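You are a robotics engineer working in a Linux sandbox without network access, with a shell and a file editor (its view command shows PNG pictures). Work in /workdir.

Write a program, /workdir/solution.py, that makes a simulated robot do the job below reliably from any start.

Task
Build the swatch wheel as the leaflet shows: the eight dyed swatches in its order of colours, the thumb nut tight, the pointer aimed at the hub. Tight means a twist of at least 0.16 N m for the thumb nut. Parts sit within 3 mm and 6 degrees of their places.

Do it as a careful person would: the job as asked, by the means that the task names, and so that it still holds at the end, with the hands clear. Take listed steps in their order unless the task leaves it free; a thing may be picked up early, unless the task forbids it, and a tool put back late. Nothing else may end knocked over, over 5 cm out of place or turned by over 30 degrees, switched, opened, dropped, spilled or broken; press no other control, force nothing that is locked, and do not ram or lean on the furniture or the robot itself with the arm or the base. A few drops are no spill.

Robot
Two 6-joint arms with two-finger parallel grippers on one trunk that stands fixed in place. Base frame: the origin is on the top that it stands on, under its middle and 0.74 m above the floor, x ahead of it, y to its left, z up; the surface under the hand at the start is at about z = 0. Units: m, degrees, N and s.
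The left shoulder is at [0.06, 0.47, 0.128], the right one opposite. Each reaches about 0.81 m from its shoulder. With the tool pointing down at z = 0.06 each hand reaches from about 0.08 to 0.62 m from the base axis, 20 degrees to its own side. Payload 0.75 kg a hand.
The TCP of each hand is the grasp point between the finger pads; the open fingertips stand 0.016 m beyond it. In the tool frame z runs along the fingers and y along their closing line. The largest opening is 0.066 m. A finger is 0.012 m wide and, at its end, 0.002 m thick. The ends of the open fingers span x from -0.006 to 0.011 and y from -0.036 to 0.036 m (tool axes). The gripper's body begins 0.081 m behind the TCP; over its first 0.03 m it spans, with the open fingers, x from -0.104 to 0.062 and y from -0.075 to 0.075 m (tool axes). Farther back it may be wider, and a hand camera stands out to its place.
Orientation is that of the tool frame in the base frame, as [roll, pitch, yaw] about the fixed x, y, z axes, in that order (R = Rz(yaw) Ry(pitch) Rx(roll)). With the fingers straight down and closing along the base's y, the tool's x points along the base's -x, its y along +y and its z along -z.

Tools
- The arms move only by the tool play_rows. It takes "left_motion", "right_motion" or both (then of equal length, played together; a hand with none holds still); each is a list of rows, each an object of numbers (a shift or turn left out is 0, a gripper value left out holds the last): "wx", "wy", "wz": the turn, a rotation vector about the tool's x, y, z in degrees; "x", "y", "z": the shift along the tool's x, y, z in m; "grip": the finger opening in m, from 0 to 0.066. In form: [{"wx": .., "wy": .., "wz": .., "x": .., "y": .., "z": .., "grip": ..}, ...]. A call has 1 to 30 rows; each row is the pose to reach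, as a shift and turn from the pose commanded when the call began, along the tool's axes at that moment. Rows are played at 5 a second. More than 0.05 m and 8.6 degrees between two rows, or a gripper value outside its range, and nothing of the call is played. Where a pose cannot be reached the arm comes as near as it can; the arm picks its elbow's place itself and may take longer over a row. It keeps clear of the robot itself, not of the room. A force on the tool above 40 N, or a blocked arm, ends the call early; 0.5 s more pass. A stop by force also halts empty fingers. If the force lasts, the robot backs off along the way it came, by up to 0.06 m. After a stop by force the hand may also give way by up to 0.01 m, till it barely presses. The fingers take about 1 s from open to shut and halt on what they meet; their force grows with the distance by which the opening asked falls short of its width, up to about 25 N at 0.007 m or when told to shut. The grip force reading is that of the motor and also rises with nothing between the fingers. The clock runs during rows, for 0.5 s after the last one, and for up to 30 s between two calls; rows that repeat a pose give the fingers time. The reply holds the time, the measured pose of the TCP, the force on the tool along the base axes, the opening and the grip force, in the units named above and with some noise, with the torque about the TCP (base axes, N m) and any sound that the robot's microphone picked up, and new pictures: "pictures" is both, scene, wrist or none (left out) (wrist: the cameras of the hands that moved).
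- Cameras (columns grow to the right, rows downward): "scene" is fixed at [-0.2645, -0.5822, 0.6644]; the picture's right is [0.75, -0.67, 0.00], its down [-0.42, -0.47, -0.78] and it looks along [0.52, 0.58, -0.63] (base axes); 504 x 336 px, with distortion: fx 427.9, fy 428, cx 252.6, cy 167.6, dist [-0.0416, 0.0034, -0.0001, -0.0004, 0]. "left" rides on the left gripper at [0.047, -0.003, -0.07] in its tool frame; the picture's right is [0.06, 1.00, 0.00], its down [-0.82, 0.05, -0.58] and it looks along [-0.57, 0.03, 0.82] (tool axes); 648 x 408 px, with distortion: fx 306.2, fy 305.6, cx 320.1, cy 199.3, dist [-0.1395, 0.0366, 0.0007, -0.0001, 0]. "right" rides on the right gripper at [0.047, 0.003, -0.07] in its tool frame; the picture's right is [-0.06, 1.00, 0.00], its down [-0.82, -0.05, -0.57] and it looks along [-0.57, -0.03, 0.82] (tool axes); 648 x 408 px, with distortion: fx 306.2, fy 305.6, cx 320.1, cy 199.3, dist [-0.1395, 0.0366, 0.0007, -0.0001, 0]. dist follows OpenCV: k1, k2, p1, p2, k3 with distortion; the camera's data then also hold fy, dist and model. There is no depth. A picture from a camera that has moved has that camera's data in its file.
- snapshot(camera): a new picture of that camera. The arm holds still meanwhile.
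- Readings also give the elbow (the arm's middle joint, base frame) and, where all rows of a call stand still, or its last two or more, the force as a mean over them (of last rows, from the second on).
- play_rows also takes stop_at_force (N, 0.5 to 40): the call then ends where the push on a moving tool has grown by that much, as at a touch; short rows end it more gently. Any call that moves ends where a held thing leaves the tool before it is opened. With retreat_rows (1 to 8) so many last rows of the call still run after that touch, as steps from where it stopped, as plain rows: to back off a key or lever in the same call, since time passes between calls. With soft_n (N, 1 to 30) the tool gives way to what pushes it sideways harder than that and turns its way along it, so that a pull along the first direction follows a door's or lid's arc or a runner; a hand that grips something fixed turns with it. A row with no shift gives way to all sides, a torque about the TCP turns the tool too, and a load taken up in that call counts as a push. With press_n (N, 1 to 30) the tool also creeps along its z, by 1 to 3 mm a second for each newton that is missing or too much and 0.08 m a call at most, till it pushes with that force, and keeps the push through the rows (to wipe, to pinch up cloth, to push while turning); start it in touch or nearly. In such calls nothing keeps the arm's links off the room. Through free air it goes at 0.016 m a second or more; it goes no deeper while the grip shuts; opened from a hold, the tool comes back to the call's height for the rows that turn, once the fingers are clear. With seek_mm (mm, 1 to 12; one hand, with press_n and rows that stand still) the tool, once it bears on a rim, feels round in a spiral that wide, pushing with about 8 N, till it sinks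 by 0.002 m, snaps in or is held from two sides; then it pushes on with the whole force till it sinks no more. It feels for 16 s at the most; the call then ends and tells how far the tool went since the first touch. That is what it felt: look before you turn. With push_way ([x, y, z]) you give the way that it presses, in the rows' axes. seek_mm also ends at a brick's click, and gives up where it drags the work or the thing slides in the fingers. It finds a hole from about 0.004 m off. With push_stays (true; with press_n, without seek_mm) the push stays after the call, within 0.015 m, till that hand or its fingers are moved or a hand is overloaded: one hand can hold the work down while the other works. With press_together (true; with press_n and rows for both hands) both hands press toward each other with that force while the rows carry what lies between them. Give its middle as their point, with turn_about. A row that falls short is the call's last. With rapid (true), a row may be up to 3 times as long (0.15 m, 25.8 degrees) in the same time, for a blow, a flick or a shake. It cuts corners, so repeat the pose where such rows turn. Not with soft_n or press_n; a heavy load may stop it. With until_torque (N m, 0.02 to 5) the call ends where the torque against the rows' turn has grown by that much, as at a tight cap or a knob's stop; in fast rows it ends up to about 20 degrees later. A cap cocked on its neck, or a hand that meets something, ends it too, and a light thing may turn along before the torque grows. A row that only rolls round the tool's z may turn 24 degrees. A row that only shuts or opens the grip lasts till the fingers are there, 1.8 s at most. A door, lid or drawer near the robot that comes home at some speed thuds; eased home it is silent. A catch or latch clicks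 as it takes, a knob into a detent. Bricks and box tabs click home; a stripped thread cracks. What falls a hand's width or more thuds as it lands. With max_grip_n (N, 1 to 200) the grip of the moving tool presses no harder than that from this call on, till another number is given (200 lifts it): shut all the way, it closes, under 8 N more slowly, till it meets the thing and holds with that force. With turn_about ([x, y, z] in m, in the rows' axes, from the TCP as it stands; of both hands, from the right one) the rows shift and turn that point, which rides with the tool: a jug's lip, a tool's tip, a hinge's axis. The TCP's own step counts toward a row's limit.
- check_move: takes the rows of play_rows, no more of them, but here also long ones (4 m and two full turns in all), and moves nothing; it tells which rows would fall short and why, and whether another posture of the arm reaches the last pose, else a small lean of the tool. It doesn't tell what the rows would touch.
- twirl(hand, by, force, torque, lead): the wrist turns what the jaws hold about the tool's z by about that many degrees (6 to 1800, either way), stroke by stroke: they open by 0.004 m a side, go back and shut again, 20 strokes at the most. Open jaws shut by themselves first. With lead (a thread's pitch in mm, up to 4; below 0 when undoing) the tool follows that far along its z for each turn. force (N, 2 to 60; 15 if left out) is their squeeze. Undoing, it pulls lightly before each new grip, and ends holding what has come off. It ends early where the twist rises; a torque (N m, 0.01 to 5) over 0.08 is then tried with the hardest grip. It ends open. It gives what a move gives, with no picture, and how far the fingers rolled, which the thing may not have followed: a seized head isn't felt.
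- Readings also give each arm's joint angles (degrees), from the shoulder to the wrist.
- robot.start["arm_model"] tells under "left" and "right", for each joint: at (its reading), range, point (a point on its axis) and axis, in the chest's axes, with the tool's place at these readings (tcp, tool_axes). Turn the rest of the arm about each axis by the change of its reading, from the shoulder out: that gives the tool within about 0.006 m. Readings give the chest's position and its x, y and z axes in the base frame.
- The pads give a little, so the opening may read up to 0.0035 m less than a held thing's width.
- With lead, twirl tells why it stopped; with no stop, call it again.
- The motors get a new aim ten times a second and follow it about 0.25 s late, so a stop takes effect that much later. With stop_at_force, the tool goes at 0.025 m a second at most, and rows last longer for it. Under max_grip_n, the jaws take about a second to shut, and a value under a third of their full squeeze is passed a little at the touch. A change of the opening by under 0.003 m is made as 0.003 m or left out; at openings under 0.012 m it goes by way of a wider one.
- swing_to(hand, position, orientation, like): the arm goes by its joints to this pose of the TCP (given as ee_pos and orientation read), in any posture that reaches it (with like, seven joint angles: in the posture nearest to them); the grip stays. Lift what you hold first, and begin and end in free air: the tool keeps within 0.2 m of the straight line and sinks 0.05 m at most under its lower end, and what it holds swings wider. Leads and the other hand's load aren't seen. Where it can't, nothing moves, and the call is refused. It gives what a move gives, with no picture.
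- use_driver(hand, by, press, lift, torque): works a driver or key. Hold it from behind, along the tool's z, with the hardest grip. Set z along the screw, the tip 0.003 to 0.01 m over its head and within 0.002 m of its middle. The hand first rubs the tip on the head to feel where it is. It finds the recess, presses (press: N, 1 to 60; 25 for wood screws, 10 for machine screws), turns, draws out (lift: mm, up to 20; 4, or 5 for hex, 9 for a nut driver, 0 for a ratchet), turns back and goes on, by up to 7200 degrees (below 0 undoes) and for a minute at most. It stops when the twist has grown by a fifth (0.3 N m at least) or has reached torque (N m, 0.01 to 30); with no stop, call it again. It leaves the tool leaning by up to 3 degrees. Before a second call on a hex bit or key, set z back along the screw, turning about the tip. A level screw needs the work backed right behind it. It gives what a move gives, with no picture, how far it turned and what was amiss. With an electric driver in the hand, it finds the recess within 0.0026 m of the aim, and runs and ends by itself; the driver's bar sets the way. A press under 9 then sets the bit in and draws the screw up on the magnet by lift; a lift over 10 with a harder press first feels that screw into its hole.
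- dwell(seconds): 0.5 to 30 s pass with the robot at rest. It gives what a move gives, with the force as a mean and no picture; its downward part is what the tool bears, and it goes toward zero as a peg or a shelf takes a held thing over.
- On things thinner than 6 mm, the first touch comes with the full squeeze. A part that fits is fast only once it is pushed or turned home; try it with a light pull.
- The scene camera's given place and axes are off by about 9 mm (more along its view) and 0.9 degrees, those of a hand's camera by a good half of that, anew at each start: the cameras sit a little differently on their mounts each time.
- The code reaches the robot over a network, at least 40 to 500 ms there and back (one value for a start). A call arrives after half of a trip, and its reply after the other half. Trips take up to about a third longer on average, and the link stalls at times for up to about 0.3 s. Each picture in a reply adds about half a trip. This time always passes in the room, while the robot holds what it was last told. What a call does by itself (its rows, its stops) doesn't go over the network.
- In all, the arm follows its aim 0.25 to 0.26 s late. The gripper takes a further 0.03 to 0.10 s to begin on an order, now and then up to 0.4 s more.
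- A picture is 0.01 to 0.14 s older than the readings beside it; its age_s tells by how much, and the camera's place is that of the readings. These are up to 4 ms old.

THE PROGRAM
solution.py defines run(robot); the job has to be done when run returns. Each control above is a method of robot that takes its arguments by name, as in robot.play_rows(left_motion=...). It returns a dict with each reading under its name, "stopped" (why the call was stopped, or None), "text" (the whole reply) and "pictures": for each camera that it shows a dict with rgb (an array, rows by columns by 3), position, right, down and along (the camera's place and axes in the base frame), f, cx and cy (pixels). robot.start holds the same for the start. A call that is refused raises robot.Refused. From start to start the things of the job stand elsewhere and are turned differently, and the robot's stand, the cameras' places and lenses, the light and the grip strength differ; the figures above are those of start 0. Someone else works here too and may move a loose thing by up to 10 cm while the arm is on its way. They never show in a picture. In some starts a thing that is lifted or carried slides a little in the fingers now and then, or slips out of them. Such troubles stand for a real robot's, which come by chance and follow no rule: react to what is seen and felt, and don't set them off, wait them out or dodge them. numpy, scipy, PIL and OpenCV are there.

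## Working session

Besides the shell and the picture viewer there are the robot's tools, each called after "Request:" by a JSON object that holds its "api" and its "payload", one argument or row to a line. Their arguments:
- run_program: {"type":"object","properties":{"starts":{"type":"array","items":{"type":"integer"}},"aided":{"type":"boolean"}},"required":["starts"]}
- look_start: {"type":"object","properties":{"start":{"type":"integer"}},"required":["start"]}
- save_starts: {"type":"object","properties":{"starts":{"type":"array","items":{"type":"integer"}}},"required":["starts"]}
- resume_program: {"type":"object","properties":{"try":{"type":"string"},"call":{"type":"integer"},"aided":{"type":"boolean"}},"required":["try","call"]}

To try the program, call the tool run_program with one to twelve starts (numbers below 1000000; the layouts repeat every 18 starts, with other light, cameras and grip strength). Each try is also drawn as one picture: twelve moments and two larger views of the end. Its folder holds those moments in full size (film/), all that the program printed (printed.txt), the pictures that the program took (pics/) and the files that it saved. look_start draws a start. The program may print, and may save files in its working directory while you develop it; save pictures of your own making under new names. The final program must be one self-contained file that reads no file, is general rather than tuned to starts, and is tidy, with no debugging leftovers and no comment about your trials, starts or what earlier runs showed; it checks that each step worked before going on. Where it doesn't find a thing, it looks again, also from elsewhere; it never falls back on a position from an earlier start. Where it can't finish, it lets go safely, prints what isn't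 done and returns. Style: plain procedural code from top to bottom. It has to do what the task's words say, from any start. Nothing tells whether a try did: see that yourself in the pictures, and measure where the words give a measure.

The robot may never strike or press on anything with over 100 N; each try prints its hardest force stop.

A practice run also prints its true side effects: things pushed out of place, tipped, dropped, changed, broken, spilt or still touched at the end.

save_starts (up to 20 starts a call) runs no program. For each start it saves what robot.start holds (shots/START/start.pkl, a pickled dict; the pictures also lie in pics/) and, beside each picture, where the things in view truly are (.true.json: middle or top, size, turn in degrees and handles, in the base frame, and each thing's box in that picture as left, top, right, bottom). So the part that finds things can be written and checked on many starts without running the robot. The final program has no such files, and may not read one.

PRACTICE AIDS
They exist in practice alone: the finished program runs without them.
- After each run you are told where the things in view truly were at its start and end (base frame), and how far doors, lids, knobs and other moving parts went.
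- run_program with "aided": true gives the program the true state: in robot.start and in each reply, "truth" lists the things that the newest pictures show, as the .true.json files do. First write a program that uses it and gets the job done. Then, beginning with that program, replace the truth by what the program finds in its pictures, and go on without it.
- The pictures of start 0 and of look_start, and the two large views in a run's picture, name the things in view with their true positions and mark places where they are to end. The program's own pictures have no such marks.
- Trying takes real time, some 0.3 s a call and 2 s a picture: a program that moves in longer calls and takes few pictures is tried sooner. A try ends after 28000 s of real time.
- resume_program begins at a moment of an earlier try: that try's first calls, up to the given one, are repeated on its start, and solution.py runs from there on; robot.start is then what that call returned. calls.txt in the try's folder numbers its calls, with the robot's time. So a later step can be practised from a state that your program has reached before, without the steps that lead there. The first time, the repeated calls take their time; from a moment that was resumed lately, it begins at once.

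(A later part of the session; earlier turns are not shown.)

View /workdir/tmp/all0.png

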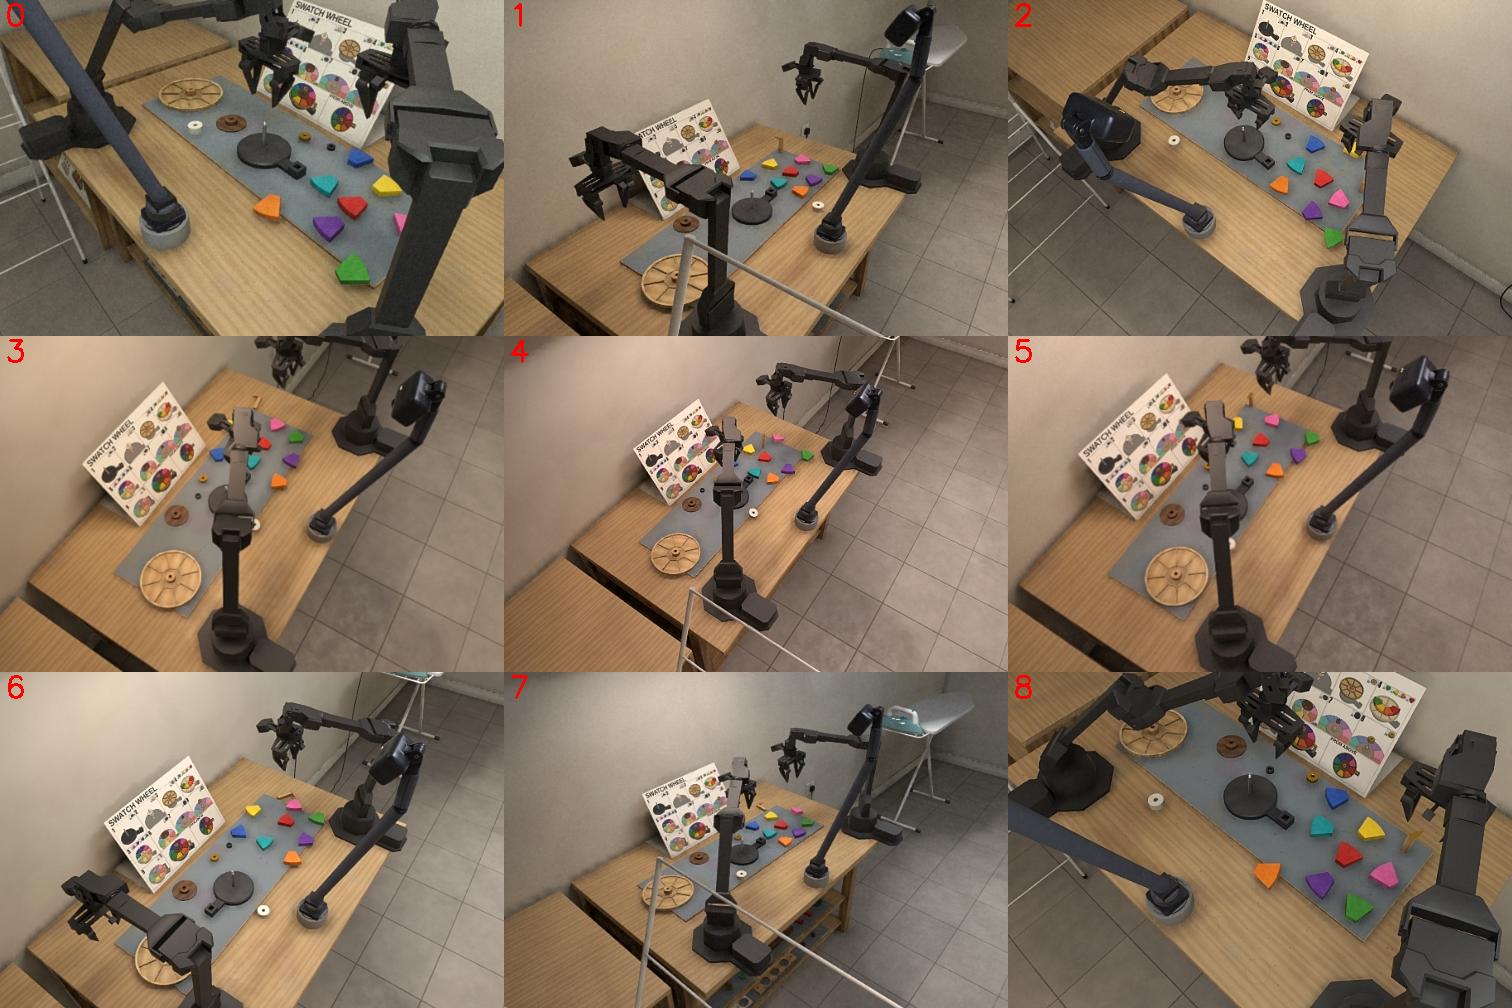

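View /workdir/tmp/all1.png

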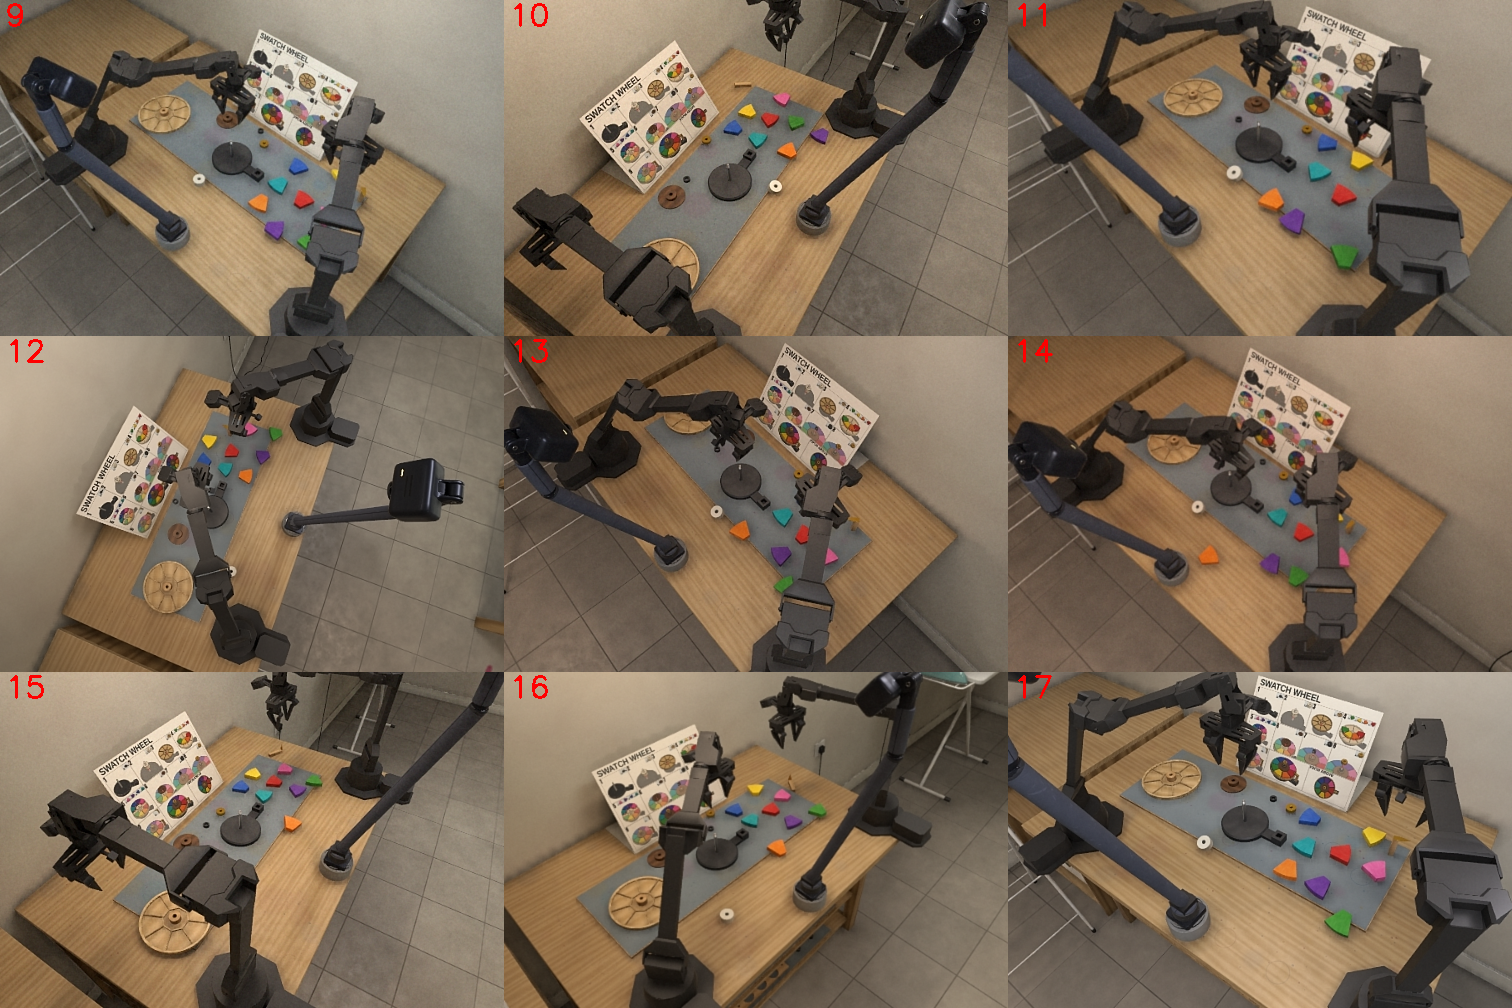

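```bash
cd /workdir; cat > solution.py <<'E'
import numpy as np, cv2
from scipy.spatial.transform import Rotation as Rot
def R_of(o): return Rot.from_euler('xyz',o,degrees=True).as_matrix()
def run(robot):
    s=robot.start
    print([k for k in dir(robot) if not k.startswith('__')])
    cmd={h:[np.array(s[h+'_ee_pos']),R_of(s[h+'_orientation'])] for h in('left','right')}
    def move(h,p,R,pic='none',**kw):
        p=np.array(p,float)
        p0,R0=cmd[h]
        d=R0.T@(p-p0); w=Rot.from_matrix(R0.T@R).as_rotvec(degrees=True)
        n=int(max(1,np.ceil(np.linalg.norm(d)/0.03),np.ceil(np.linalg.norm(w)/7)))
        rows=[dict(x=d[0]*t,y=d[1]*t,z=d[2]*t,wx=w[0]*t,wy=w[1]*t,wz=w[2]*t) for t in list(np.arange(1,n+1)/n)+[1,1]]
        r=robot.play_rows(**{h+'_motion':rows},pictures=pic,**kw)
        cmd[h]=[p,R]
        print('cmd',h,p,Rot.from_matrix(R).as_euler('xyz',degrees=True)); print(r['text'])
        return r
    D=R_of([180,0,180])
    def pit(a): return Rot.from_euler('y',-a,degrees=True).as_matrix()@D
    move('left',[0.33,0.083,0.25],pit(10),'wrist')
    move('left',[0.42,0.083,0.22],pit(40),'wrist')
    move('left',[0.48,0.083,0.2],pit(40),'wrist')
    for y in (0.18,0.083,-0.02):
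        for z in (0.25,0.17):
            move('left',[0.54-(0.25-z)*0.4,y,z],pit(30),'wrist')
E
```

```text
(no output)
```

Request:
{"api": "run_program", "payload": {
  "starts": [0],
  "aided": true
}}

```text
start 0: the program ran to its end; ended at 18 s after 9 calls; force stops 0; side effects: none; picture: runs/003_start0/film.png
truly, at the start (base frame, m): wheel stand middle [0.335, 0.038, 0.057], turned -90.0 degrees; bearing collar middle [0.256, 0.263, 0.019], turned 47.0 degrees; ribbed wheel middle [0.356, 0.432, 0.021], turned -107.0 degrees; red swatch middle [0.347, -0.213, 0.018], turned 167.0 degrees; orange swatch middle [0.206, -0.095, 0.016], turned -160.0 degrees; yellow swatch middle [0.45, -0.22, 0.018], turned -15.0 degrees; green swatch middle [0.205, -0.322, 0.016], turned -25.0 degrees; teal swatch middle [0.355, -0.125, 0.018], turned 175.0 degrees; blue swatch middle [0.487, -0.111, 0.018], turned 7.0 degrees; purple swatch middle [0.26, -0.22, 0.018], turned 165.0 degrees; pink swatch middle [0.383, -0.326, 0.018], turned 26.0 degrees; hub cover middle [0.353, 0.227, 0.018], turned -76.0 degrees; hub spacer middle [0.479, -0.031, 0.014], turned -114.0 degrees; pointer post middle [0.489, -0.34, 0.043], turned -38.0 degrees; thumb nut middle [0.454, 0.04, 0.018], turned 5.0 degrees; swatch board middle [0.365, 0.06, 0.005], turned -90.0 degrees
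truly, at the end (base frame, m): wheel stand middle [0.335, 0.038, 0.057], turned -90.0 degrees; bearing collar middle [0.256, 0.263, 0.019], turned 47.0 degrees; ribbed wheel middle [0.356, 0.432, 0.021], turned -107.0 degrees; red swatch middle [0.347, -0.213, 0.018], turned 167.0 degrees; orange swatch middle [0.206, -0.095, 0.016], turned -160.0 degrees; yellow swatch middle [0.45, -0.22, 0.018], turned -15.0 degrees; green swatch middle [0.205, -0.322, 0.016], turned -25.0 degrees; teal swatch middle [0.355, -0.125, 0.018], turned 175.0 degrees; blue swatch middle [0.487, -0.111, 0.018], turned 7.0 degrees; purple swatch middle [0.26, -0.22, 0.018], turned 165.0 degrees; pink swatch middle [0.383, -0.326, 0.018], turned 26.0 degrees; hub cover middle [0.353, 0.227, 0.018], turned -76.0 degrees; hub spacer middle [0.479, -0.031, 0.014], turned -114.0 degrees; pointer post middle [0.489, -0.34, 0.043], turned -38.0 degrees; thumb nut middle [0.454, 0.04, 0.018], turned 5.0 degrees; swatch board middle [0.365, 0.06, 0.005], turned -90.0 degrees
, -7.37, 1.09]
left_ft_torque: [0.02, 0.08, -0.02]
left_finger_gap: 0.066
left_grip_force: 0.1
left_joint angles: [47.3, 33.5, 0.0, 60.4, -22.7, 67.6, 52.6]
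left_elbow: [0.2058, 0.3119, 0.345]
right_ee_pos: [0.3351, -0.25, 0.2669]
right_orientation: [-179.4, -1.0, -179.8]
right_force: [-0.3, -0.4, 1.0]
right_mean force: [-0.53, -0.15, -0.29]
right_ft_torque: [-0.01, -0.04, -0.02]
right_finger_gap: 0.066
right_grip_force: 0.1
right_joint angles: [38.6, -0.1, 0.0, 82.8, 0.2, 98.6, 38.4]
right_elbow: [0.106, -0.433, 0.428]
left joints allow a turn about the tool's z of: [220.0, -120.0]
chest position: [0.0001, 0.0002, 0.1279]
chest axes: [[1.0, 0.0, 0.0], [0.0, 1.0, 0.0], [0.0, 0.0, 1.0]]
cmd left [ 0.54 -0.02  0.25] [180.  30. 180.]
time: 16.0
left_ee_pos: [0.5195, 0.0476, 0.1962]
left_orientation: [-179.5, 29.6, -179.4]
left_force: [-2.8, 4.2, -0.8]
left_ft_torque: [-0.06, -0.1, 0.05]
left_finger_gap: 0.066
left_grip_force: 0.0
left_joint angles: [49.4, 53.3, 0.0, 15.1, -21.9, 91.2, 45.5]
left_elbow: [0.24, 0.26, 0.2589]
left hand out of reach, approached as far as the arm can: row 3 (row 3: the arm is stretched; short by 0.02 m and 0.0 degrees)
right_ee_pos: [0.3351, -0.25, 0.2669]
right_orientation: [-179.4, -1.0, -179.8]
right_force: [0.3, -0.6, -0.1]
right_ft_torque: [0.0, -0.04, 0.01]
right_finger_gap: 0.066
right_grip_force: 0.1
right_joint angles: [38.6, -0.1, 0.0, 82.8, 0.2, 98.6, 38.4]
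right_elbow: [0.106, -0.433, 0.428]
left joints allow a turn about the tool's z of: [220.0, -130.0]
chest position: [0.0001, 0.0002, 0.1279]
chest axes: [[1.0, 0.0, 0.0], [0.0, 1.0, 0.0], [0.0, 0.0, 1.0]]
cmd left [ 0.508 -0.02   0.17 ] [180.  30. 180.]
time: 18.2
left_ee_pos: [0.4869, 0.0482, 0.1076]
left_orientation: [179.6, 28.9, 179.9]
left_force: [6.9, -9.5, 0.3]
left_mean force: [7.37, -9.21, 0.11]
left_ft_torque: [0.05, 0.05, -0.01]
left_finger_gap: 0.066
left_grip_force: 0.1
left_joint angles: [52.0, 40.2, 0.0, 56.8, -24.7, 66.7, 58.6]
left_elbow: [0.2072, 0.2817, 0.3191]
right_ee_pos: [0.3351, -0.25, 0.2669]
right_orientation: [-179.4, -1.0, -179.8]
right_force: [0.4, -0.8, -1.1]
right_mean force: [-0.45, 0.11, -0.06]
right_ft_torque: [0.01, 0.0, 0.0]
right_finger_gap: 0.066
right_grip_force: 0.1
right_joint angles: [38.6, -0.1, 0.0, 82.8, 0.2, 98.6, 38.3]
right_elbow: [0.106, -0.433, 0.428]
left joints allow a turn about the tool's z of: [230.0, -110.0]
chest position: [0.0001, 0.0002, 0.1279]
chest axes: [[1.0, 0.0, 0.0], [0.0, 1.0, 0.0], [0.0, 0.0, 1.0]]
```

```bash
cd /workdir/runs/003_start0; ls . pics film; cat calls.txt; head -30 printed.txt; grep -E "^cmd|left_ee_pos|left_orie|reach" printed.txt
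```

```text
.:
calls.txt
film
film.png
pics
printed.txt
solution.py

film:
00_0s.png
01_0s.png
02_6s.png
03_6s.png
04_6s.png
05_12s.png
06_12s.png
07_18s.png
08_18s.png
09_18s.png
10_18s.png
11_18s.png

pics:
000_left.json
000_left.png
000_right.json
000_right.png
000_scene.json
000_scene.png
001_left.json
001_left.png
002_left.json
002_left.png
003_left.json
003_left.png
005_left.json
005_left.png
006_left.json
006_left.png
007_left.json
007_left.png
009_left.json
009_left.png
010_left.json
010_left.png
011_left.json
011_left.png
1 1.7 s play_rows
2 4.0 s play_rows
3 6.0 s play_rows
4 8.3 s play_rows
5 10.3 s play_rows
6 12.3 s play_rows
7 14.3 s play_rows
8 16.0 s play_rows
9 18.2 s play_rows
['Refused', '_answer', '_n', 'start']
cmd left [0.33  0.083 0.25 ] [180.  10. 180.]
time: 1.7
left_ee_pos: [0.3292, 0.0822, 0.2459]
left_orientation: [179.9, 9.3, -179.8]
left_force: [3.2, -5.8, 2.3]
left_mean force: [4.16, -7.55, 3.25]
left_ft_torque: [-0.05, 0.0, 0.05]
left_finger_gap: 0.066
left_grip_force: 0.2
left_joint angles: [58.6, 20.3, 0.0, 59.4, -8.0, 95.6, 57.6]
left_elbow: [0.143, 0.334, 0.3891]
right_ee_pos: [0.335, -0.2499, 0.267]
right_orientation: [-179.4, -1.0, -179.8]
right_force: [-1.6, 1.2, 0.1]
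right_mean force: [-0.41, -0.34, -0.49]
right_ft_torque: [0.05, -0.06, -0.03]
right_finger_gap: 0.066
right_grip_force: 0.2
right_joint angles: [38.6, -0.2, 0.0, 82.8, 0.1, 98.6, 38.4]
right_elbow: [0.106, -0.433, 0.428]
left joints allow a turn about the tool's z of: [230.0, -110.0]
chest position: [0.0001, 0.0002, 0.1279]
chest axes: [[1.0, 0.0, 0.0], [0.0, 1.0, 0.0], [0.0, 0.0, 1.0]]
cmd left [0.42  0.083 0.22 ] [180.  40. 180.]
time: 4.0
left_ee_pos: [0.4197, 0.0832, 0.2165]
left_orientation: [179.8, 39.3, 179.7]
left_force: [4.3, -6.5, 1.7]
left_mean force: [3.9, -6.07, 1.75]
cmd left [0.33  0.083 0.25 ] [180.  10. 180.]
left_ee_pos: [0.3292, 0.0822, 0.2459]
left_orientation: [179.9, 9.3, -179.8]
cmd left [0.42  0.083 0.22 ] [180.  40. 180.]
left_ee_pos: [0.4197, 0.0832, 0.2165]
left_orientation: [179.8, 39.3, 179.7]
cmd left [0.48  0.083 0.2  ] [180.  40. 180.]
left_ee_pos: [0.4764, 0.0859, 0.2006]
left_orientation: [-179.7, 39.5, -179.7]
cmd left [0.54 0.18 0.25] [180.  30. 180.]
left_ee_pos: [0.538, 0.1814, 0.2441]
left_orientation: [-179.6, 29.3, -179.6]
cmd left [0.508 0.18  0.17 ] [180.  30. 180.]
left_ee_pos: [0.5083, 0.1827, 0.1615]
left_orientation: [-179.9, 29.1, -179.8]
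cmd left [0.54  0.083 0.25 ] [180.  30. 180.]
left_ee_pos: [0.5355, 0.0944, 0.2421]
left_orientation: [-179.4, 29.3, -179.3]
left hand out of reach, approached as far as the arm can: row 5 (row 5: the arm is stretched; short by 0.014 m and 0.0 degrees)
cmd left [0.508 0.083 0.17 ] [180.  30. 180.]
left_ee_pos: [0.5049, 0.0926, 0.15]
left_orientation: [179.7, 28.8, 179.9]
cmd left [ 0.54 -0.02  0.25] [180.  30. 180.]
left_ee_pos: [0.5195, 0.0476, 0.1962]
left_orientation: [-179.5, 29.6, -179.4]
left hand out of reach, approached as far as the arm can: row 3 (row 3: the arm is stretched; short by 0.02 m and 0.0 degrees)
cmd left [ 0.508 -0.02   0.17 ] [180.  30. 180.]
left_ee_pos: [0.4869, 0.0482, 0.1076]
left_orientation: [179.6, 28.9, 179.9]
```

View /workdir/runs/003_start0/film.png

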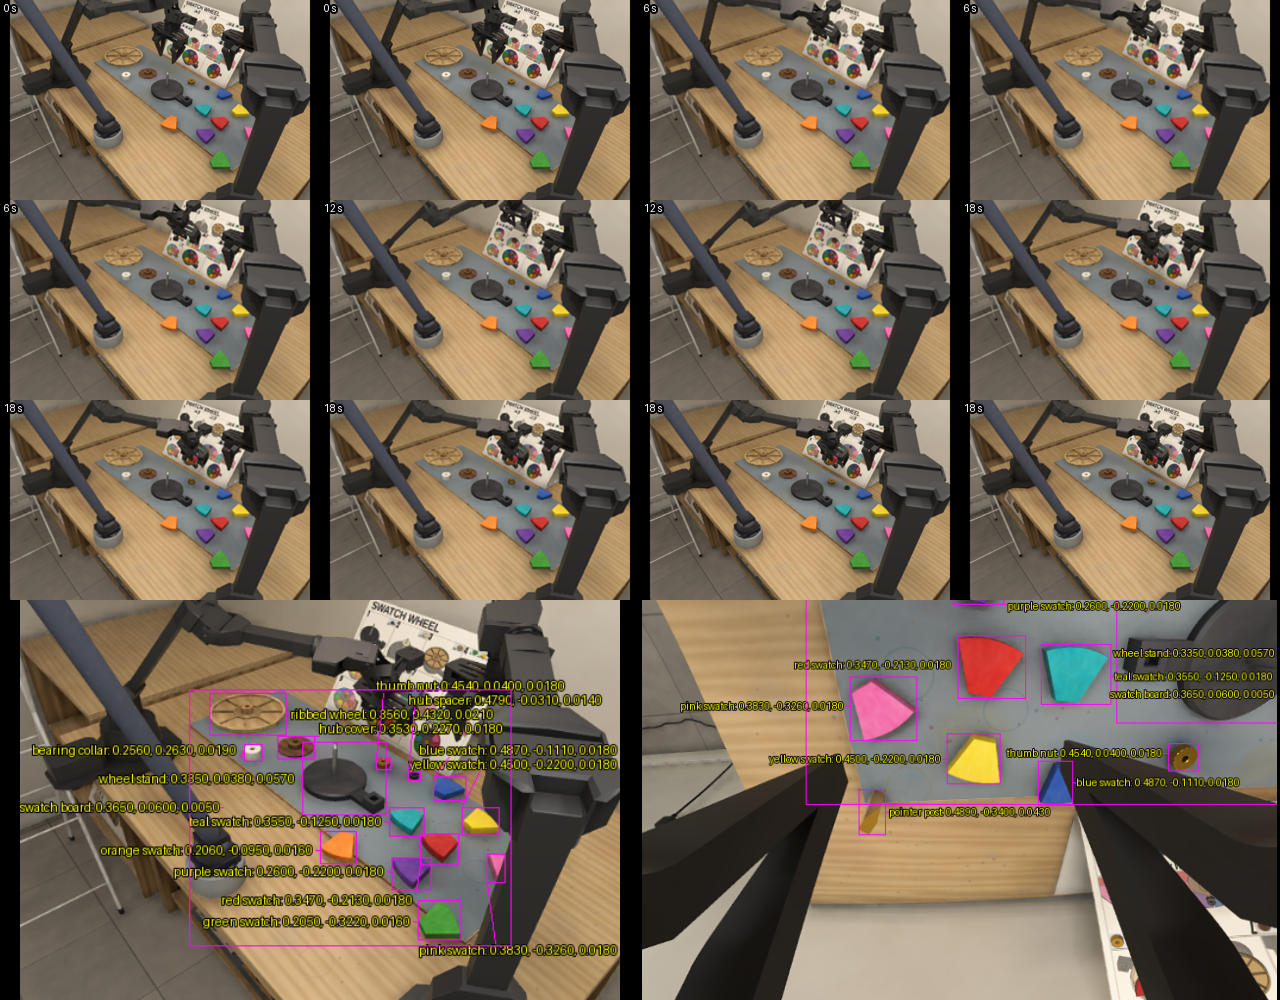

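```bash
cd /workdir; cat > mont.py <<'E'
import sys,cv2,numpy as np
def mont(files,out,cols=2,scale=1.0,rot=False,label=True):
    ims=[]
    for f in files:
        im=cv2.imread(f)
        if rot: im=im[::-1,::-1].copy()
        if scale!=1: im=cv2.resize(im,None,fx=scale,fy=scale,interpolation=cv2.INTER_CUBIC if scale>1 else cv2.INTER_AREA)
        if label: cv2.putText(im,f.split('/')[-1][:-4],(3,14),0,0.5,(0,255,255),1)
        ims.append(im)
    h=max(i.shape[0] for i in ims); w=max(i.shape[1] for i in ims)
    ims=[np.pad(i,((0,h-i.shape[0]),(0,w-i.shape[1]),(0,0))) for i in ims]
    while len(ims)%cols: ims.append(np.zeros_like(ims[0]))
    cv2.imwrite(out,np.vstack([np.hstack(ims[i:i+cols]) for i in range(0,len(ims),cols)]))
if __name__=='__main__':
    mont(sys.argv[5:],sys.argv[1],int(sys.argv[2]),float(sys.argv[3]),int(sys.argv[4]))
E
P=runs/003_start0/pics; python3 mont.py tmp/a.png 2 1.3 1 $P/002_left.png $P/003_left.png $P/005_left.png $P/006_left.png $P/007_left.png $P/009_left.png
```

```text
(no output)
```

View /workdir/tmp/a.png

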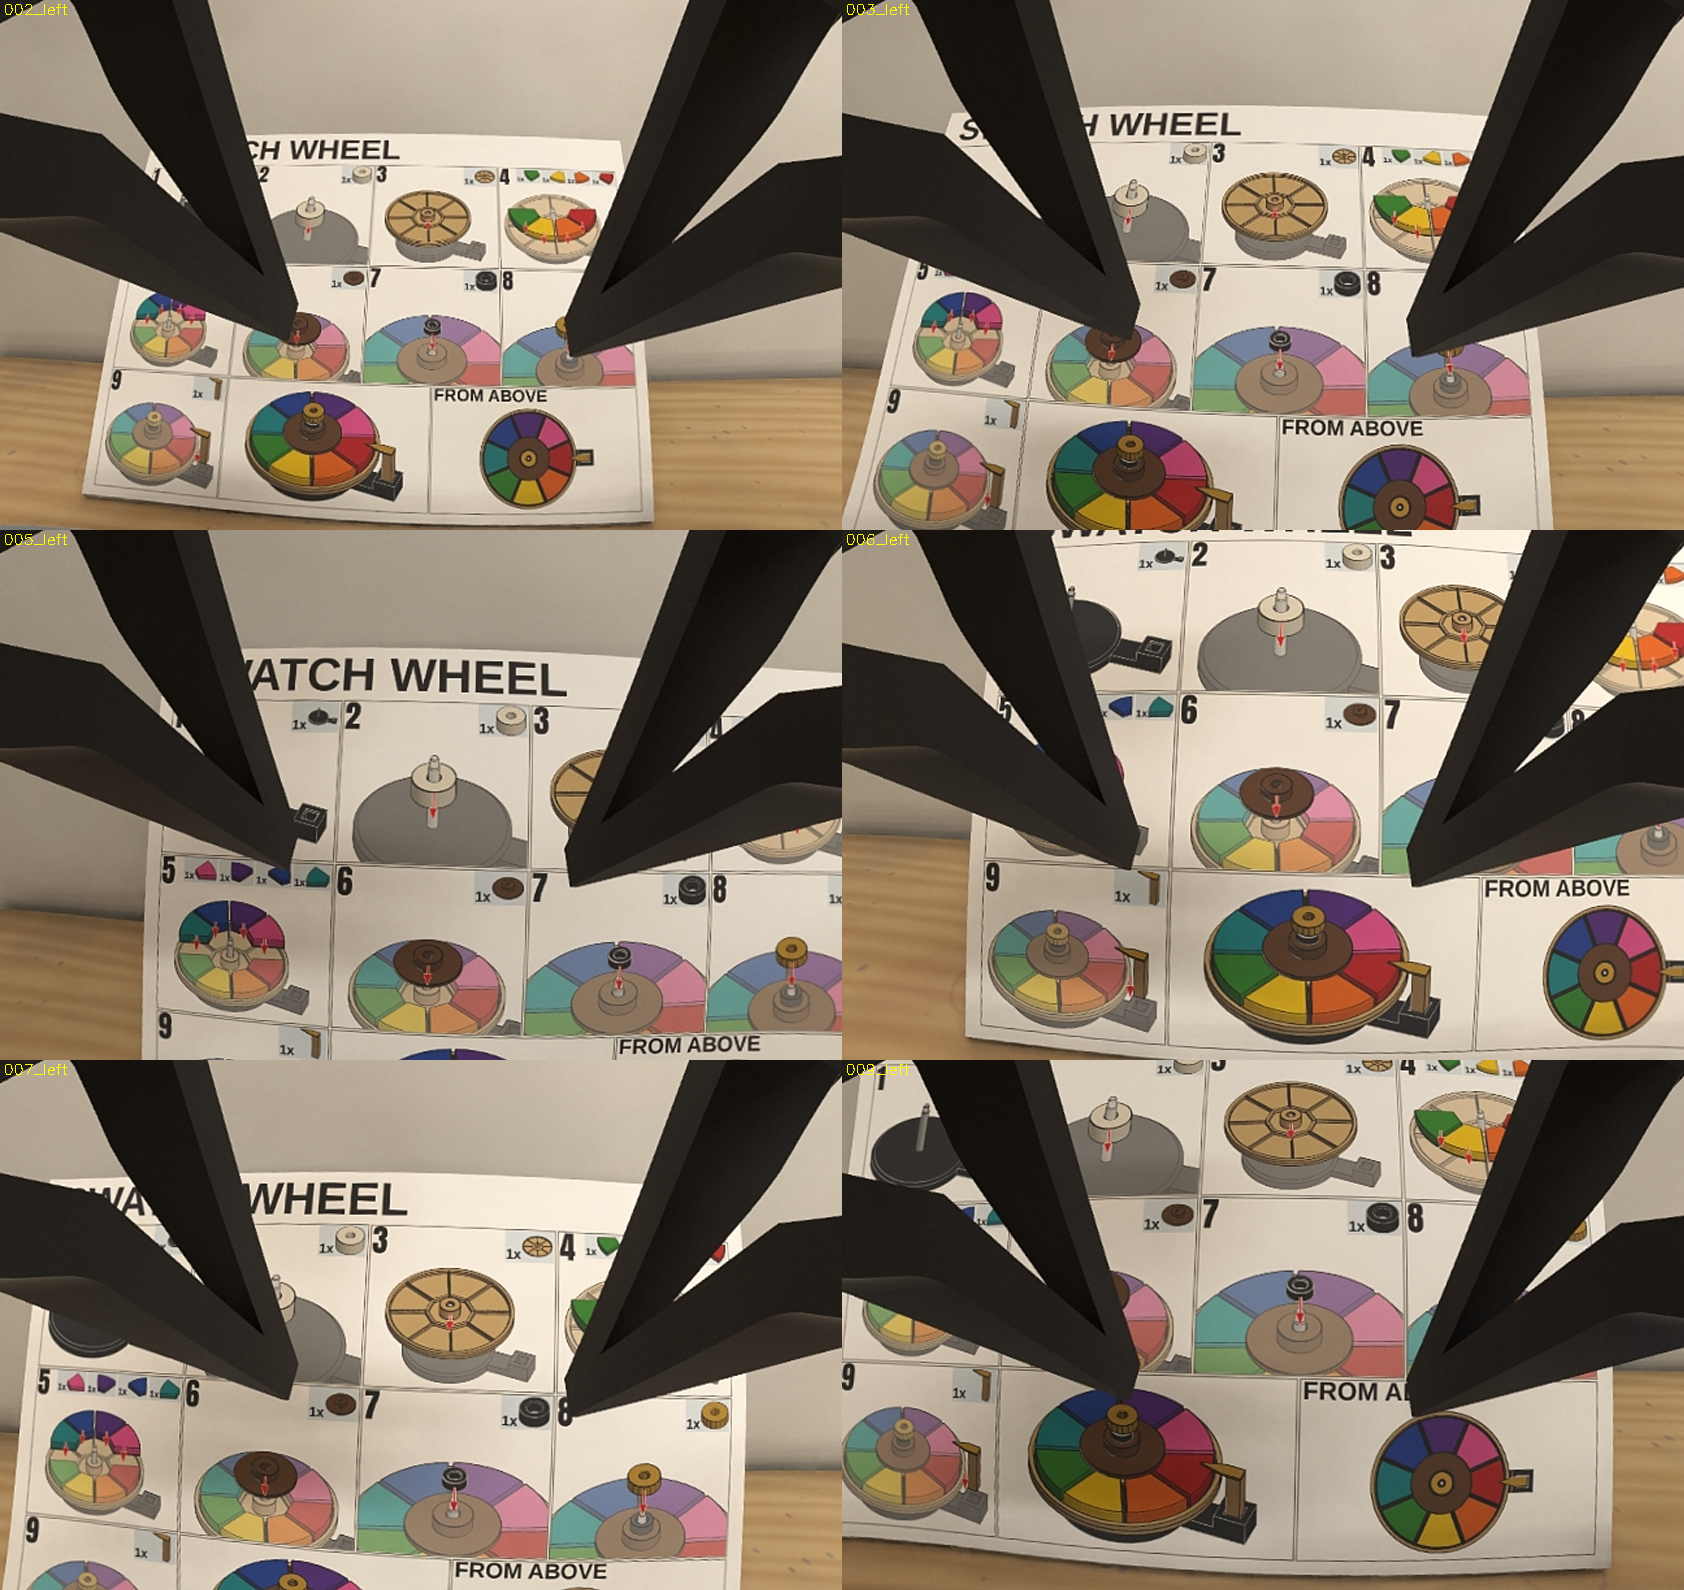

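```bash
cd /workdir
python3 - <<'E'
import pickle,json,numpy as np,cv2
ims=[]
for i in range(18):
    s=pickle.load(open(f'shots/{i}/start.pkl','rb'))
    p=s['pictures']['scene']
    T={t['name']:t for t in json.load(open(f'shots/{i}/pics/000_scene.true.json'))['things']}
    b=T.get('swatch board',{'centre':[0.315,0.01,0]})['centre']
    c=np.array([b[0]+0.265,b[1]+0.023,0.133])
    up=np.array([np.sin(.5),0,np.cos(.5)]); rt=np.array([0,-1,0])
    u,v=np.meshgrid(np.linspace(-.22,.22,330),np.linspace(.17,-.17,255))
    P=c+u[...,None]*rt+v[...,None]*up-p['position']
    x=P@p['right']/(P@p['along']); y=P@p['down']/(P@p['along'])
    r2=x*x+y*y; k=1+p['dist'][0]*r2+p['dist'][1]*r2*r2
    im=cv2.remap(p['rgb'][:,:,::-1].copy(),(x*k*p['f']+p['cx']).astype('f4'),(y*k*p['fy']+p['cy']).astype('f4'),cv2.INTER_CUBIC)
    cv2.putText(im,str(i),(5,25),0,1,(0,0,255),2)
    ims.append(im)
ims+= [ims[0]*0]*2
cv2.imwrite('tmp/a.png',np.vstack([np.hstack(ims[r*5:r*5+5]) for r in range(4)]))
E
```

```text
(no output)
```

View /workdir/tmp/a.png

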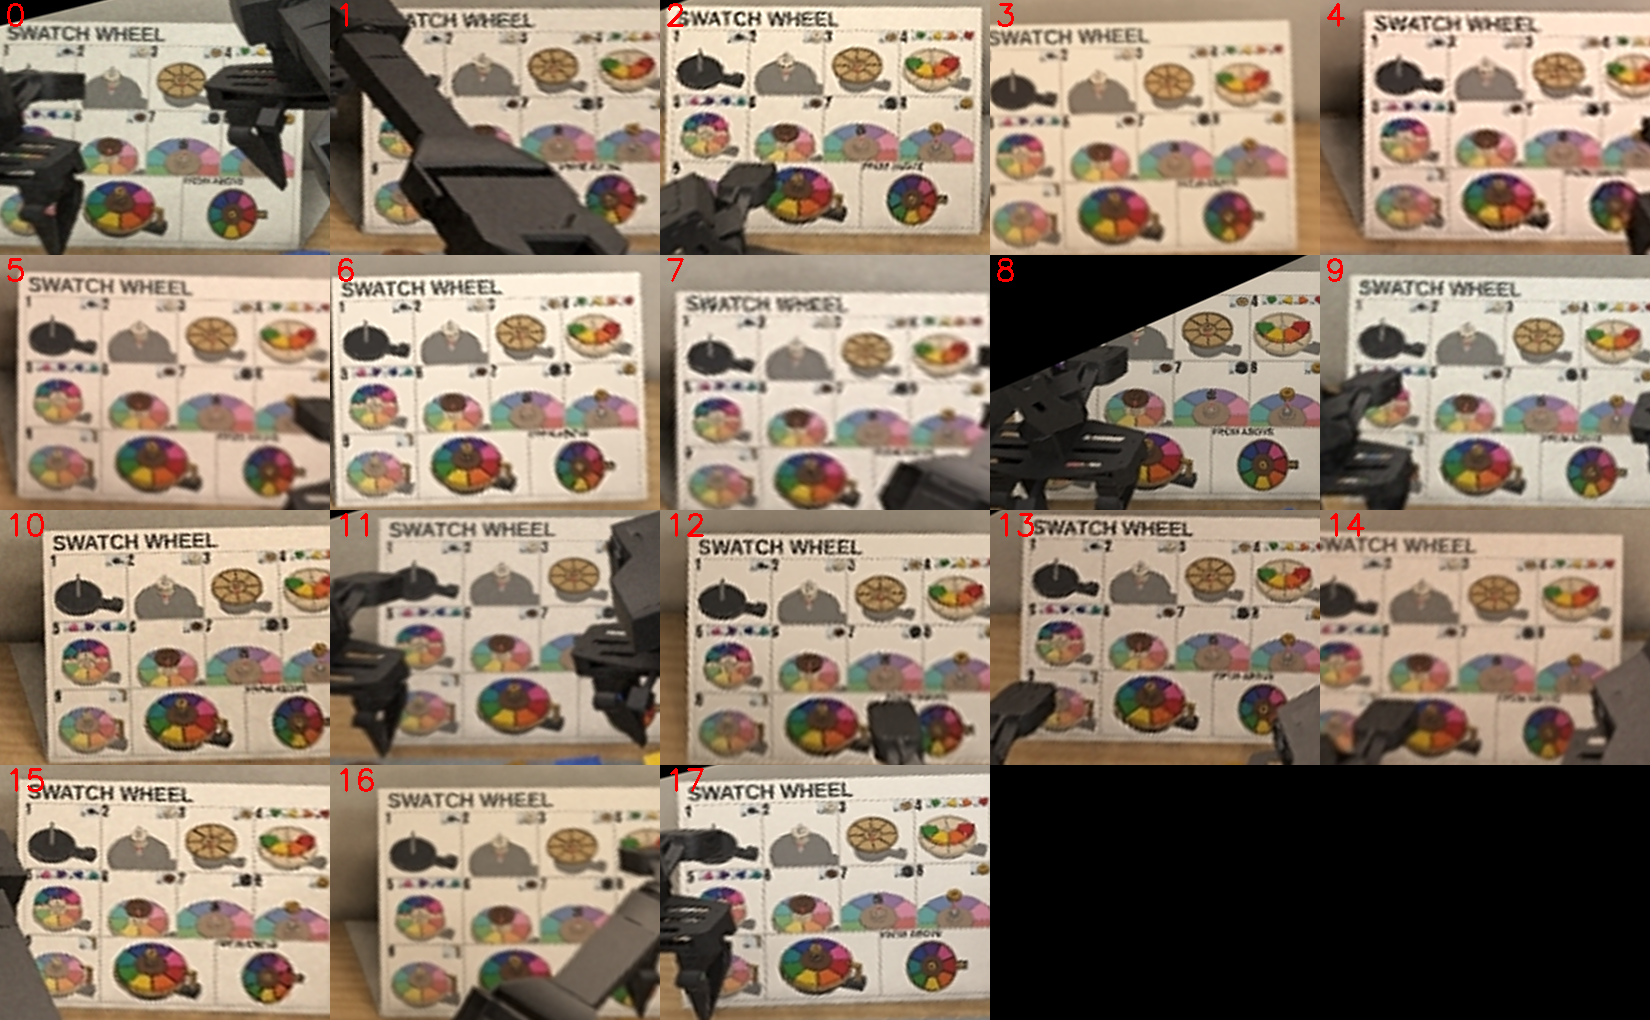

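```bash
cd /workdir; df -h . | tail -1
cat > devlib.py <<'E'
import numpy as np, cv2, pickle, os, time
from scipy.spatial.transform import Rotation as Rot
def R_of(o): return Rot.from_euler('xyz',o,degrees=True).as_matrix()
D=R_of([180,0,180])
def ori(yaw=0,pitch=0,roll=0):
    return Rot.from_euler('xyz',[roll,-pitch,yaw],degrees=True).as_matrix()@D
LOG=[]; cmd={}; last={}
def init(robot):
    global rb
    rb=robot; s=robot.start; LOG.clear(); rec('start',s)
    for h in('left','right'): cmd[h]=[np.array(s[h+'_ee_pos']),R_of(s[h+'_orientation'])]
def rec(tag,r):
    last.update(r)
    q=dict(r); q['tag']=tag; q['cmd']={h:(c[0].copy(),c[1].copy()) for h,c in cmd.items()}
    q['pictures']={c:dict(p,rgb=cv2.imencode('.png',p['rgb'])[1]) for c,p in (r.get('pictures') or {}).items()}
    LOG.append(q); return r
def save(): pickle.dump(LOG,open('log.pkl','wb'))
def move(h,p,R,pic='none',tag='',grip=None,hold=2,step=0.035,**kw):
    p=np.array(p,float); p0,R0=cmd[h]
    d=R0.T@(p-p0); w=Rot.from_matrix(R0.T@R).as_rotvec(degrees=True)
    n=int(max(1,np.ceil(np.linalg.norm(d)/step),np.ceil(np.linalg.norm(w)/8)))
    rows=[dict(x=d[0]*t,y=d[1]*t,z=d[2]*t,wx=w[0]*t,wy=w[1]*t,wz=w[2]*t) for t in list(np.arange(1,n+1)/n)+[1]*hold]
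    if grip is not None:
        for r in rows: r['grip']=grip
    r=rb.play_rows(**{h+'_motion':rows},pictures=pic,**kw)
    cmd[h]=[p,R]
    if 'out of reach' in r['text'] or r['stopped']:
        print('SHORT',tag,r['stopped'],[l for l in r['text'].split('\n') if 'reach' in l]); cmd[h]=[np.array(r[h+'_ee_pos']),R_of(r[h+'_orientation'])]
    return rec(tag,r)
CAM=np.array([0.047,0,-0.07]); AL=np.array([-0.57,0,0.82])
def look(h,t,dist,yaw,pitch,tag,up=0.0):
    R=ori(yaw,pitch); a=Rot.from_euler('y',up,degrees=True).as_matrix()@AL
    p=np.array(t)-R@(CAM+a*dist)
    return move(h,p,R,'wrist',tag)
E
cat > exp.py <<'E'
def run(robot):
    print(os.getcwd(), os.path.exists('/workdir/devlib.py'))
    init(robot); t0=time.time()
    T={t['name']:t for t in robot.start['truth']} if isinstance(robot.start['truth'],list) else None
    print(type(robot.start['truth']), str(robot.start['truth'])[:600])
    C=lambda n:np.array(T[n]['centre'])
    ax=np.array([0.335,0.07,0.02])
    look('left',ax,0.25,-30,-30,'stand',10)
    look('left',ax,0.23,-60,0,'stand',10)
    look('left',ax+[0,0,0.07],0.15,-60,15,'axle',10)
    look('left',ax+[0,0,0.07],0.135,-60,40,'axle',10)
    look('left',ax+[0,0,0.07],0.15,-60,-20,'axle',10)
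    for n in('hub cover','bearing collar','ribbed wheel'):
        d=0.2 if 'wheel' in n else 0.14
        move('left',cmd['left'][0]*[1,1,0]+[0,0,0.2],cmd['left'][1])
        look('left',C(n),d+0.08,-20,-25,n,10)
        look('left',C(n),d,-20,-25,n,10)
        look('left',C(n),d+0.01,-20,10,n,10)
    look('left',C(n),0.15,-20,-25,n,10)
    look('left',C(n)+[0,0,0.0],0.15,-20,5,n,10)
    look('left',C(n)+[0,0,0.0],0.22,-20,30,n,10)
    move('left',[0.3,0.4,0.25],ori())
    for n in('red swatch','pointer post','hub spacer','thumb nut'):
        move('right',cmd['right'][0]*[1,1,0]+[0,0,0.2],cmd['right'][1])
        y=0 if n[0] in 'rp' else 50
        look('right',C(n),0.22,y,-20,n,10)
        look('right',C(n),0.15 if n[0]=='p' else 0.135,y,-20,n,10)
        look('right',C(n),0.16 if n[0]=='p' else 0.145,y,15,n,10)
        if n[0]=='p':
            look('right',C(n),0.16,y+50,25,n,10)
            look('right',C(n),0.16,y-38,25,n,10)
    move('right',cmd['right'][0]*[1,1,0]+[0,0,0.2],cmd['right'][1])
    so=np.array([0.335,-0.045,0.03])
    look('right',so,0.22,80,-25,'socket',10)
    look('right',so,0.14,80,-25,'socket',10)
    look('right',so,0.15,80,15,'socket',10)
    look('right',so,0.15,10,15,'socket',10)
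    save(); print(time.time()-t0)
E
cat devlib.py exp.py > solution.py
```

```text
/dev/vda        252G  1.4G   80G   2% /
```

Request:
{"api": "run_program", "payload": {
  "starts": [0],
  "aided": true
}}

```text
start 0: the program ran to its end; ended at 94 s after 44 calls; force stops 0; side effects: none; picture: runs/004_start0/film.png
truly, at the start (base frame, m): wheel stand middle [0.335, 0.038, 0.057], turned -90.0 degrees; bearing collar middle [0.256, 0.263, 0.019], turned 47.0 degrees; ribbed wheel middle [0.356, 0.432, 0.021], turned -107.0 degrees; red swatch middle [0.347, -0.213, 0.018], turned 167.0 degrees; orange swatch middle [0.206, -0.095, 0.016], turned -160.0 degrees; yellow swatch middle [0.45, -0.22, 0.018], turned -15.0 degrees; green swatch middle [0.205, -0.322, 0.016], turned -25.0 degrees; teal swatch middle [0.355, -0.125, 0.018], turned 175.0 degrees; blue swatch middle [0.487, -0.111, 0.018], turned 7.0 degrees; purple swatch middle [0.26, -0.22, 0.018], turned 165.0 degrees; pink swatch middle [0.383, -0.326, 0.018], turned 26.0 degrees; hub cover middle [0.353, 0.227, 0.018], turned -76.0 degrees; hub spacer middle [0.479, -0.031, 0.014], turned -114.0 degrees; pointer post middle [0.489, -0.34, 0.043], turned -38.0 degrees; thumb nut middle [0.454, 0.04, 0.018], turned 5.0 degrees; swatch board middle [0.365, 0.06, 0.005], turned -90.0 degrees
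truly, at the end (base frame, m): wheel stand middle [0.335, 0.038, 0.057], turned -90.0 degrees; bearing collar middle [0.256, 0.263, 0.019], turned 47.0 degrees; ribbed wheel middle [0.356, 0.432, 0.021], turned -107.0 degrees; red swatch middle [0.347, -0.213, 0.018], turned 167.0 degrees; orange swatch middle [0.206, -0.095, 0.016], turned -160.0 degrees; yellow swatch middle [0.45, -0.22, 0.018], turned -15.0 degrees; green swatch middle [0.205, -0.322, 0.016], turned -25.0 degrees; teal swatch middle [0.355, -0.125, 0.018], turned 175.0 degrees; blue swatch middle [0.487, -0.111, 0.018], turned 7.0 degrees; purple swatch middle [0.26, -0.22, 0.018], turned 165.0 degrees; pink swatch middle [0.383, -0.326, 0.018], turned 26.0 degrees; hub cover middle [0.353, 0.227, 0.018], turned -76.0 degrees; hub spacer middle [0.479, -0.031, 0.014], turned -114.0 degrees; pointer post middle [0.489, -0.34, 0.043], turned -38.0 degrees; thumb nut middle [0.454, 0.04, 0.018], turned 5.0 degrees; swatch board middle [0.365, 0.06, 0.005], turned -90.0 degrees
/workdir/runs/004_start0 True
<class 'list'> [{'name': 'wheel stand', 'centre': [0.335, 0.038, 0.057], 'size': [0.204, 0.14, 0.097], 'yaw': -90.0, 'tilt': 0, 'foot_top_z': [0.009, 0.106]}, {'name': 'bearing collar', 'centre': [0.256, 0.263, 0.019], 'size': [0.04, 0.04, 0.02], 'yaw': 47.0, 'tilt': 0, 'foot_top_z': [0.009, 0.029]}, {'name': 'ribbed wheel', 'centre': [0.356, 0.432, 0.021], 'size': [0.196, 0.196, 0.025], 'yaw': -107.0, 'tilt': 0, 'foot_top_z': [0.009, 0.034]}, {'name': 'red swatch', 'centre': [0.347, -0.213, 0.018], 'size': [0.055, 0.065, 0.018], 'yaw': 167.0, 'tilt': 0, 'foot_top_z': [0.009, 0.027]}, {'name': 'orange swatch
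SHORT stand None ['left hand out of reach, approached as far as the arm can: row 3 (row 3: joint 5 at its end (1 is at the shoulder); short by 0.007 m and 3.0 degrees)']
SHORT  None ['left hand out of reach, approached as far as the arm can: row 1 (row 1: joint 5 at its end (1 is at the shoulder); short by 0.018 m and 0.0 degrees)']
SHORT hub spacer None ['right hand out of reach, approached as far as the arm can: row 9 (row 9: the arm is stretched; short by 0.018 m and 6.0 degrees)']
SHORT hub spacer None ['right hand out of reach, approached as far as the arm can: row 1 (row 1: the arm is stretched; short by 0.029 m and 7.0 degrees)']
SHORT thumb nut None ['right hand out of reach, approached as far as the arm can: row 1 (row 1: the arm is stretched; short by 0.007 m and 2.0 degrees)']
SHORT thumb nut None ['right hand out of reach, approached as far as the arm can: row 1 (row 1: the arm is stretched; short by 0.031 m and 6.0 degrees)']
SHORT  None ['right hand out of reach, approached as far as the arm can: row 3 (row 3: joint 3 at its end (1 is at the shoulder); short by 0.021 m and 0.0 degrees)']
SHORT socket None ['right hand out of reach, approached as far as the arm can: row 1 (row 1: the arm is stretched; short by 0.008 m and 4.0 degrees)']
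SHORT socket None ['right hand out of reach, approached as far as the arm can: row 1 (row 1: the arm is stretched; short by 0.008 m and 4.0 degrees)']
96.17214822769165
```

```bash
cd /workdir; cat > ld.py <<'E'
import pickle,cv2,numpy as np,glob
def load(run):
    d=glob.glob(f'/workdir/runs/{run:03d}_*')[0]
    L=pickle.load(open(d+'/log.pkl','rb'))
    for q in L:
        for p in q['pictures'].values(): p['rgb']=cv2.imdecode(p['rgb'],1)
    return L
def sheet(ims,out,cols=3,scale=1.0,labels=None):
    o=[]
    for i,im in enumerate(ims):
        im=im[:,:,::-1].copy()
        if scale!=1: im=cv2.resize(im,None,fx=scale,fy=scale,interpolation=cv2.INTER_CUBIC if scale>1 else cv2.INTER_AREA)
        if labels: cv2.putText(im,str(labels[i]),(3,14),0,0.5,(0,255,255),1)
        o.append(im)
    h=max(i.shape[0] for i in o); w=max(i.shape[1] for i in o)
    o=[np.pad(i,((0,h-i.shape[0]),(0,w-i.shape[1]),(0,0))) for i in o]
    while len(o)%cols: o.append(np.zeros_like(o[0]))
    cv2.imwrite(out,np.vstack([np.hstack(o[i:i+cols]) for i in range(0,len(o),cols)]))
E
python3 - <<'E'
from ld import *
L=load(4)
P=[(i,q['tag'],c,p) for i,q in enumerate(L) for c,p in q['pictures'].items() if i>0]
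print(len(P))
for k in range(0,len(P),18):
    sheet([p['rgb'][:300,100:550] for i,t,c,p in P[k:k+18]],f'tmp/a{k//18}.png',4,1,[f'{i} {t}' for i,t,c,p in P[k:k+18]])
E
```

```text
35
```

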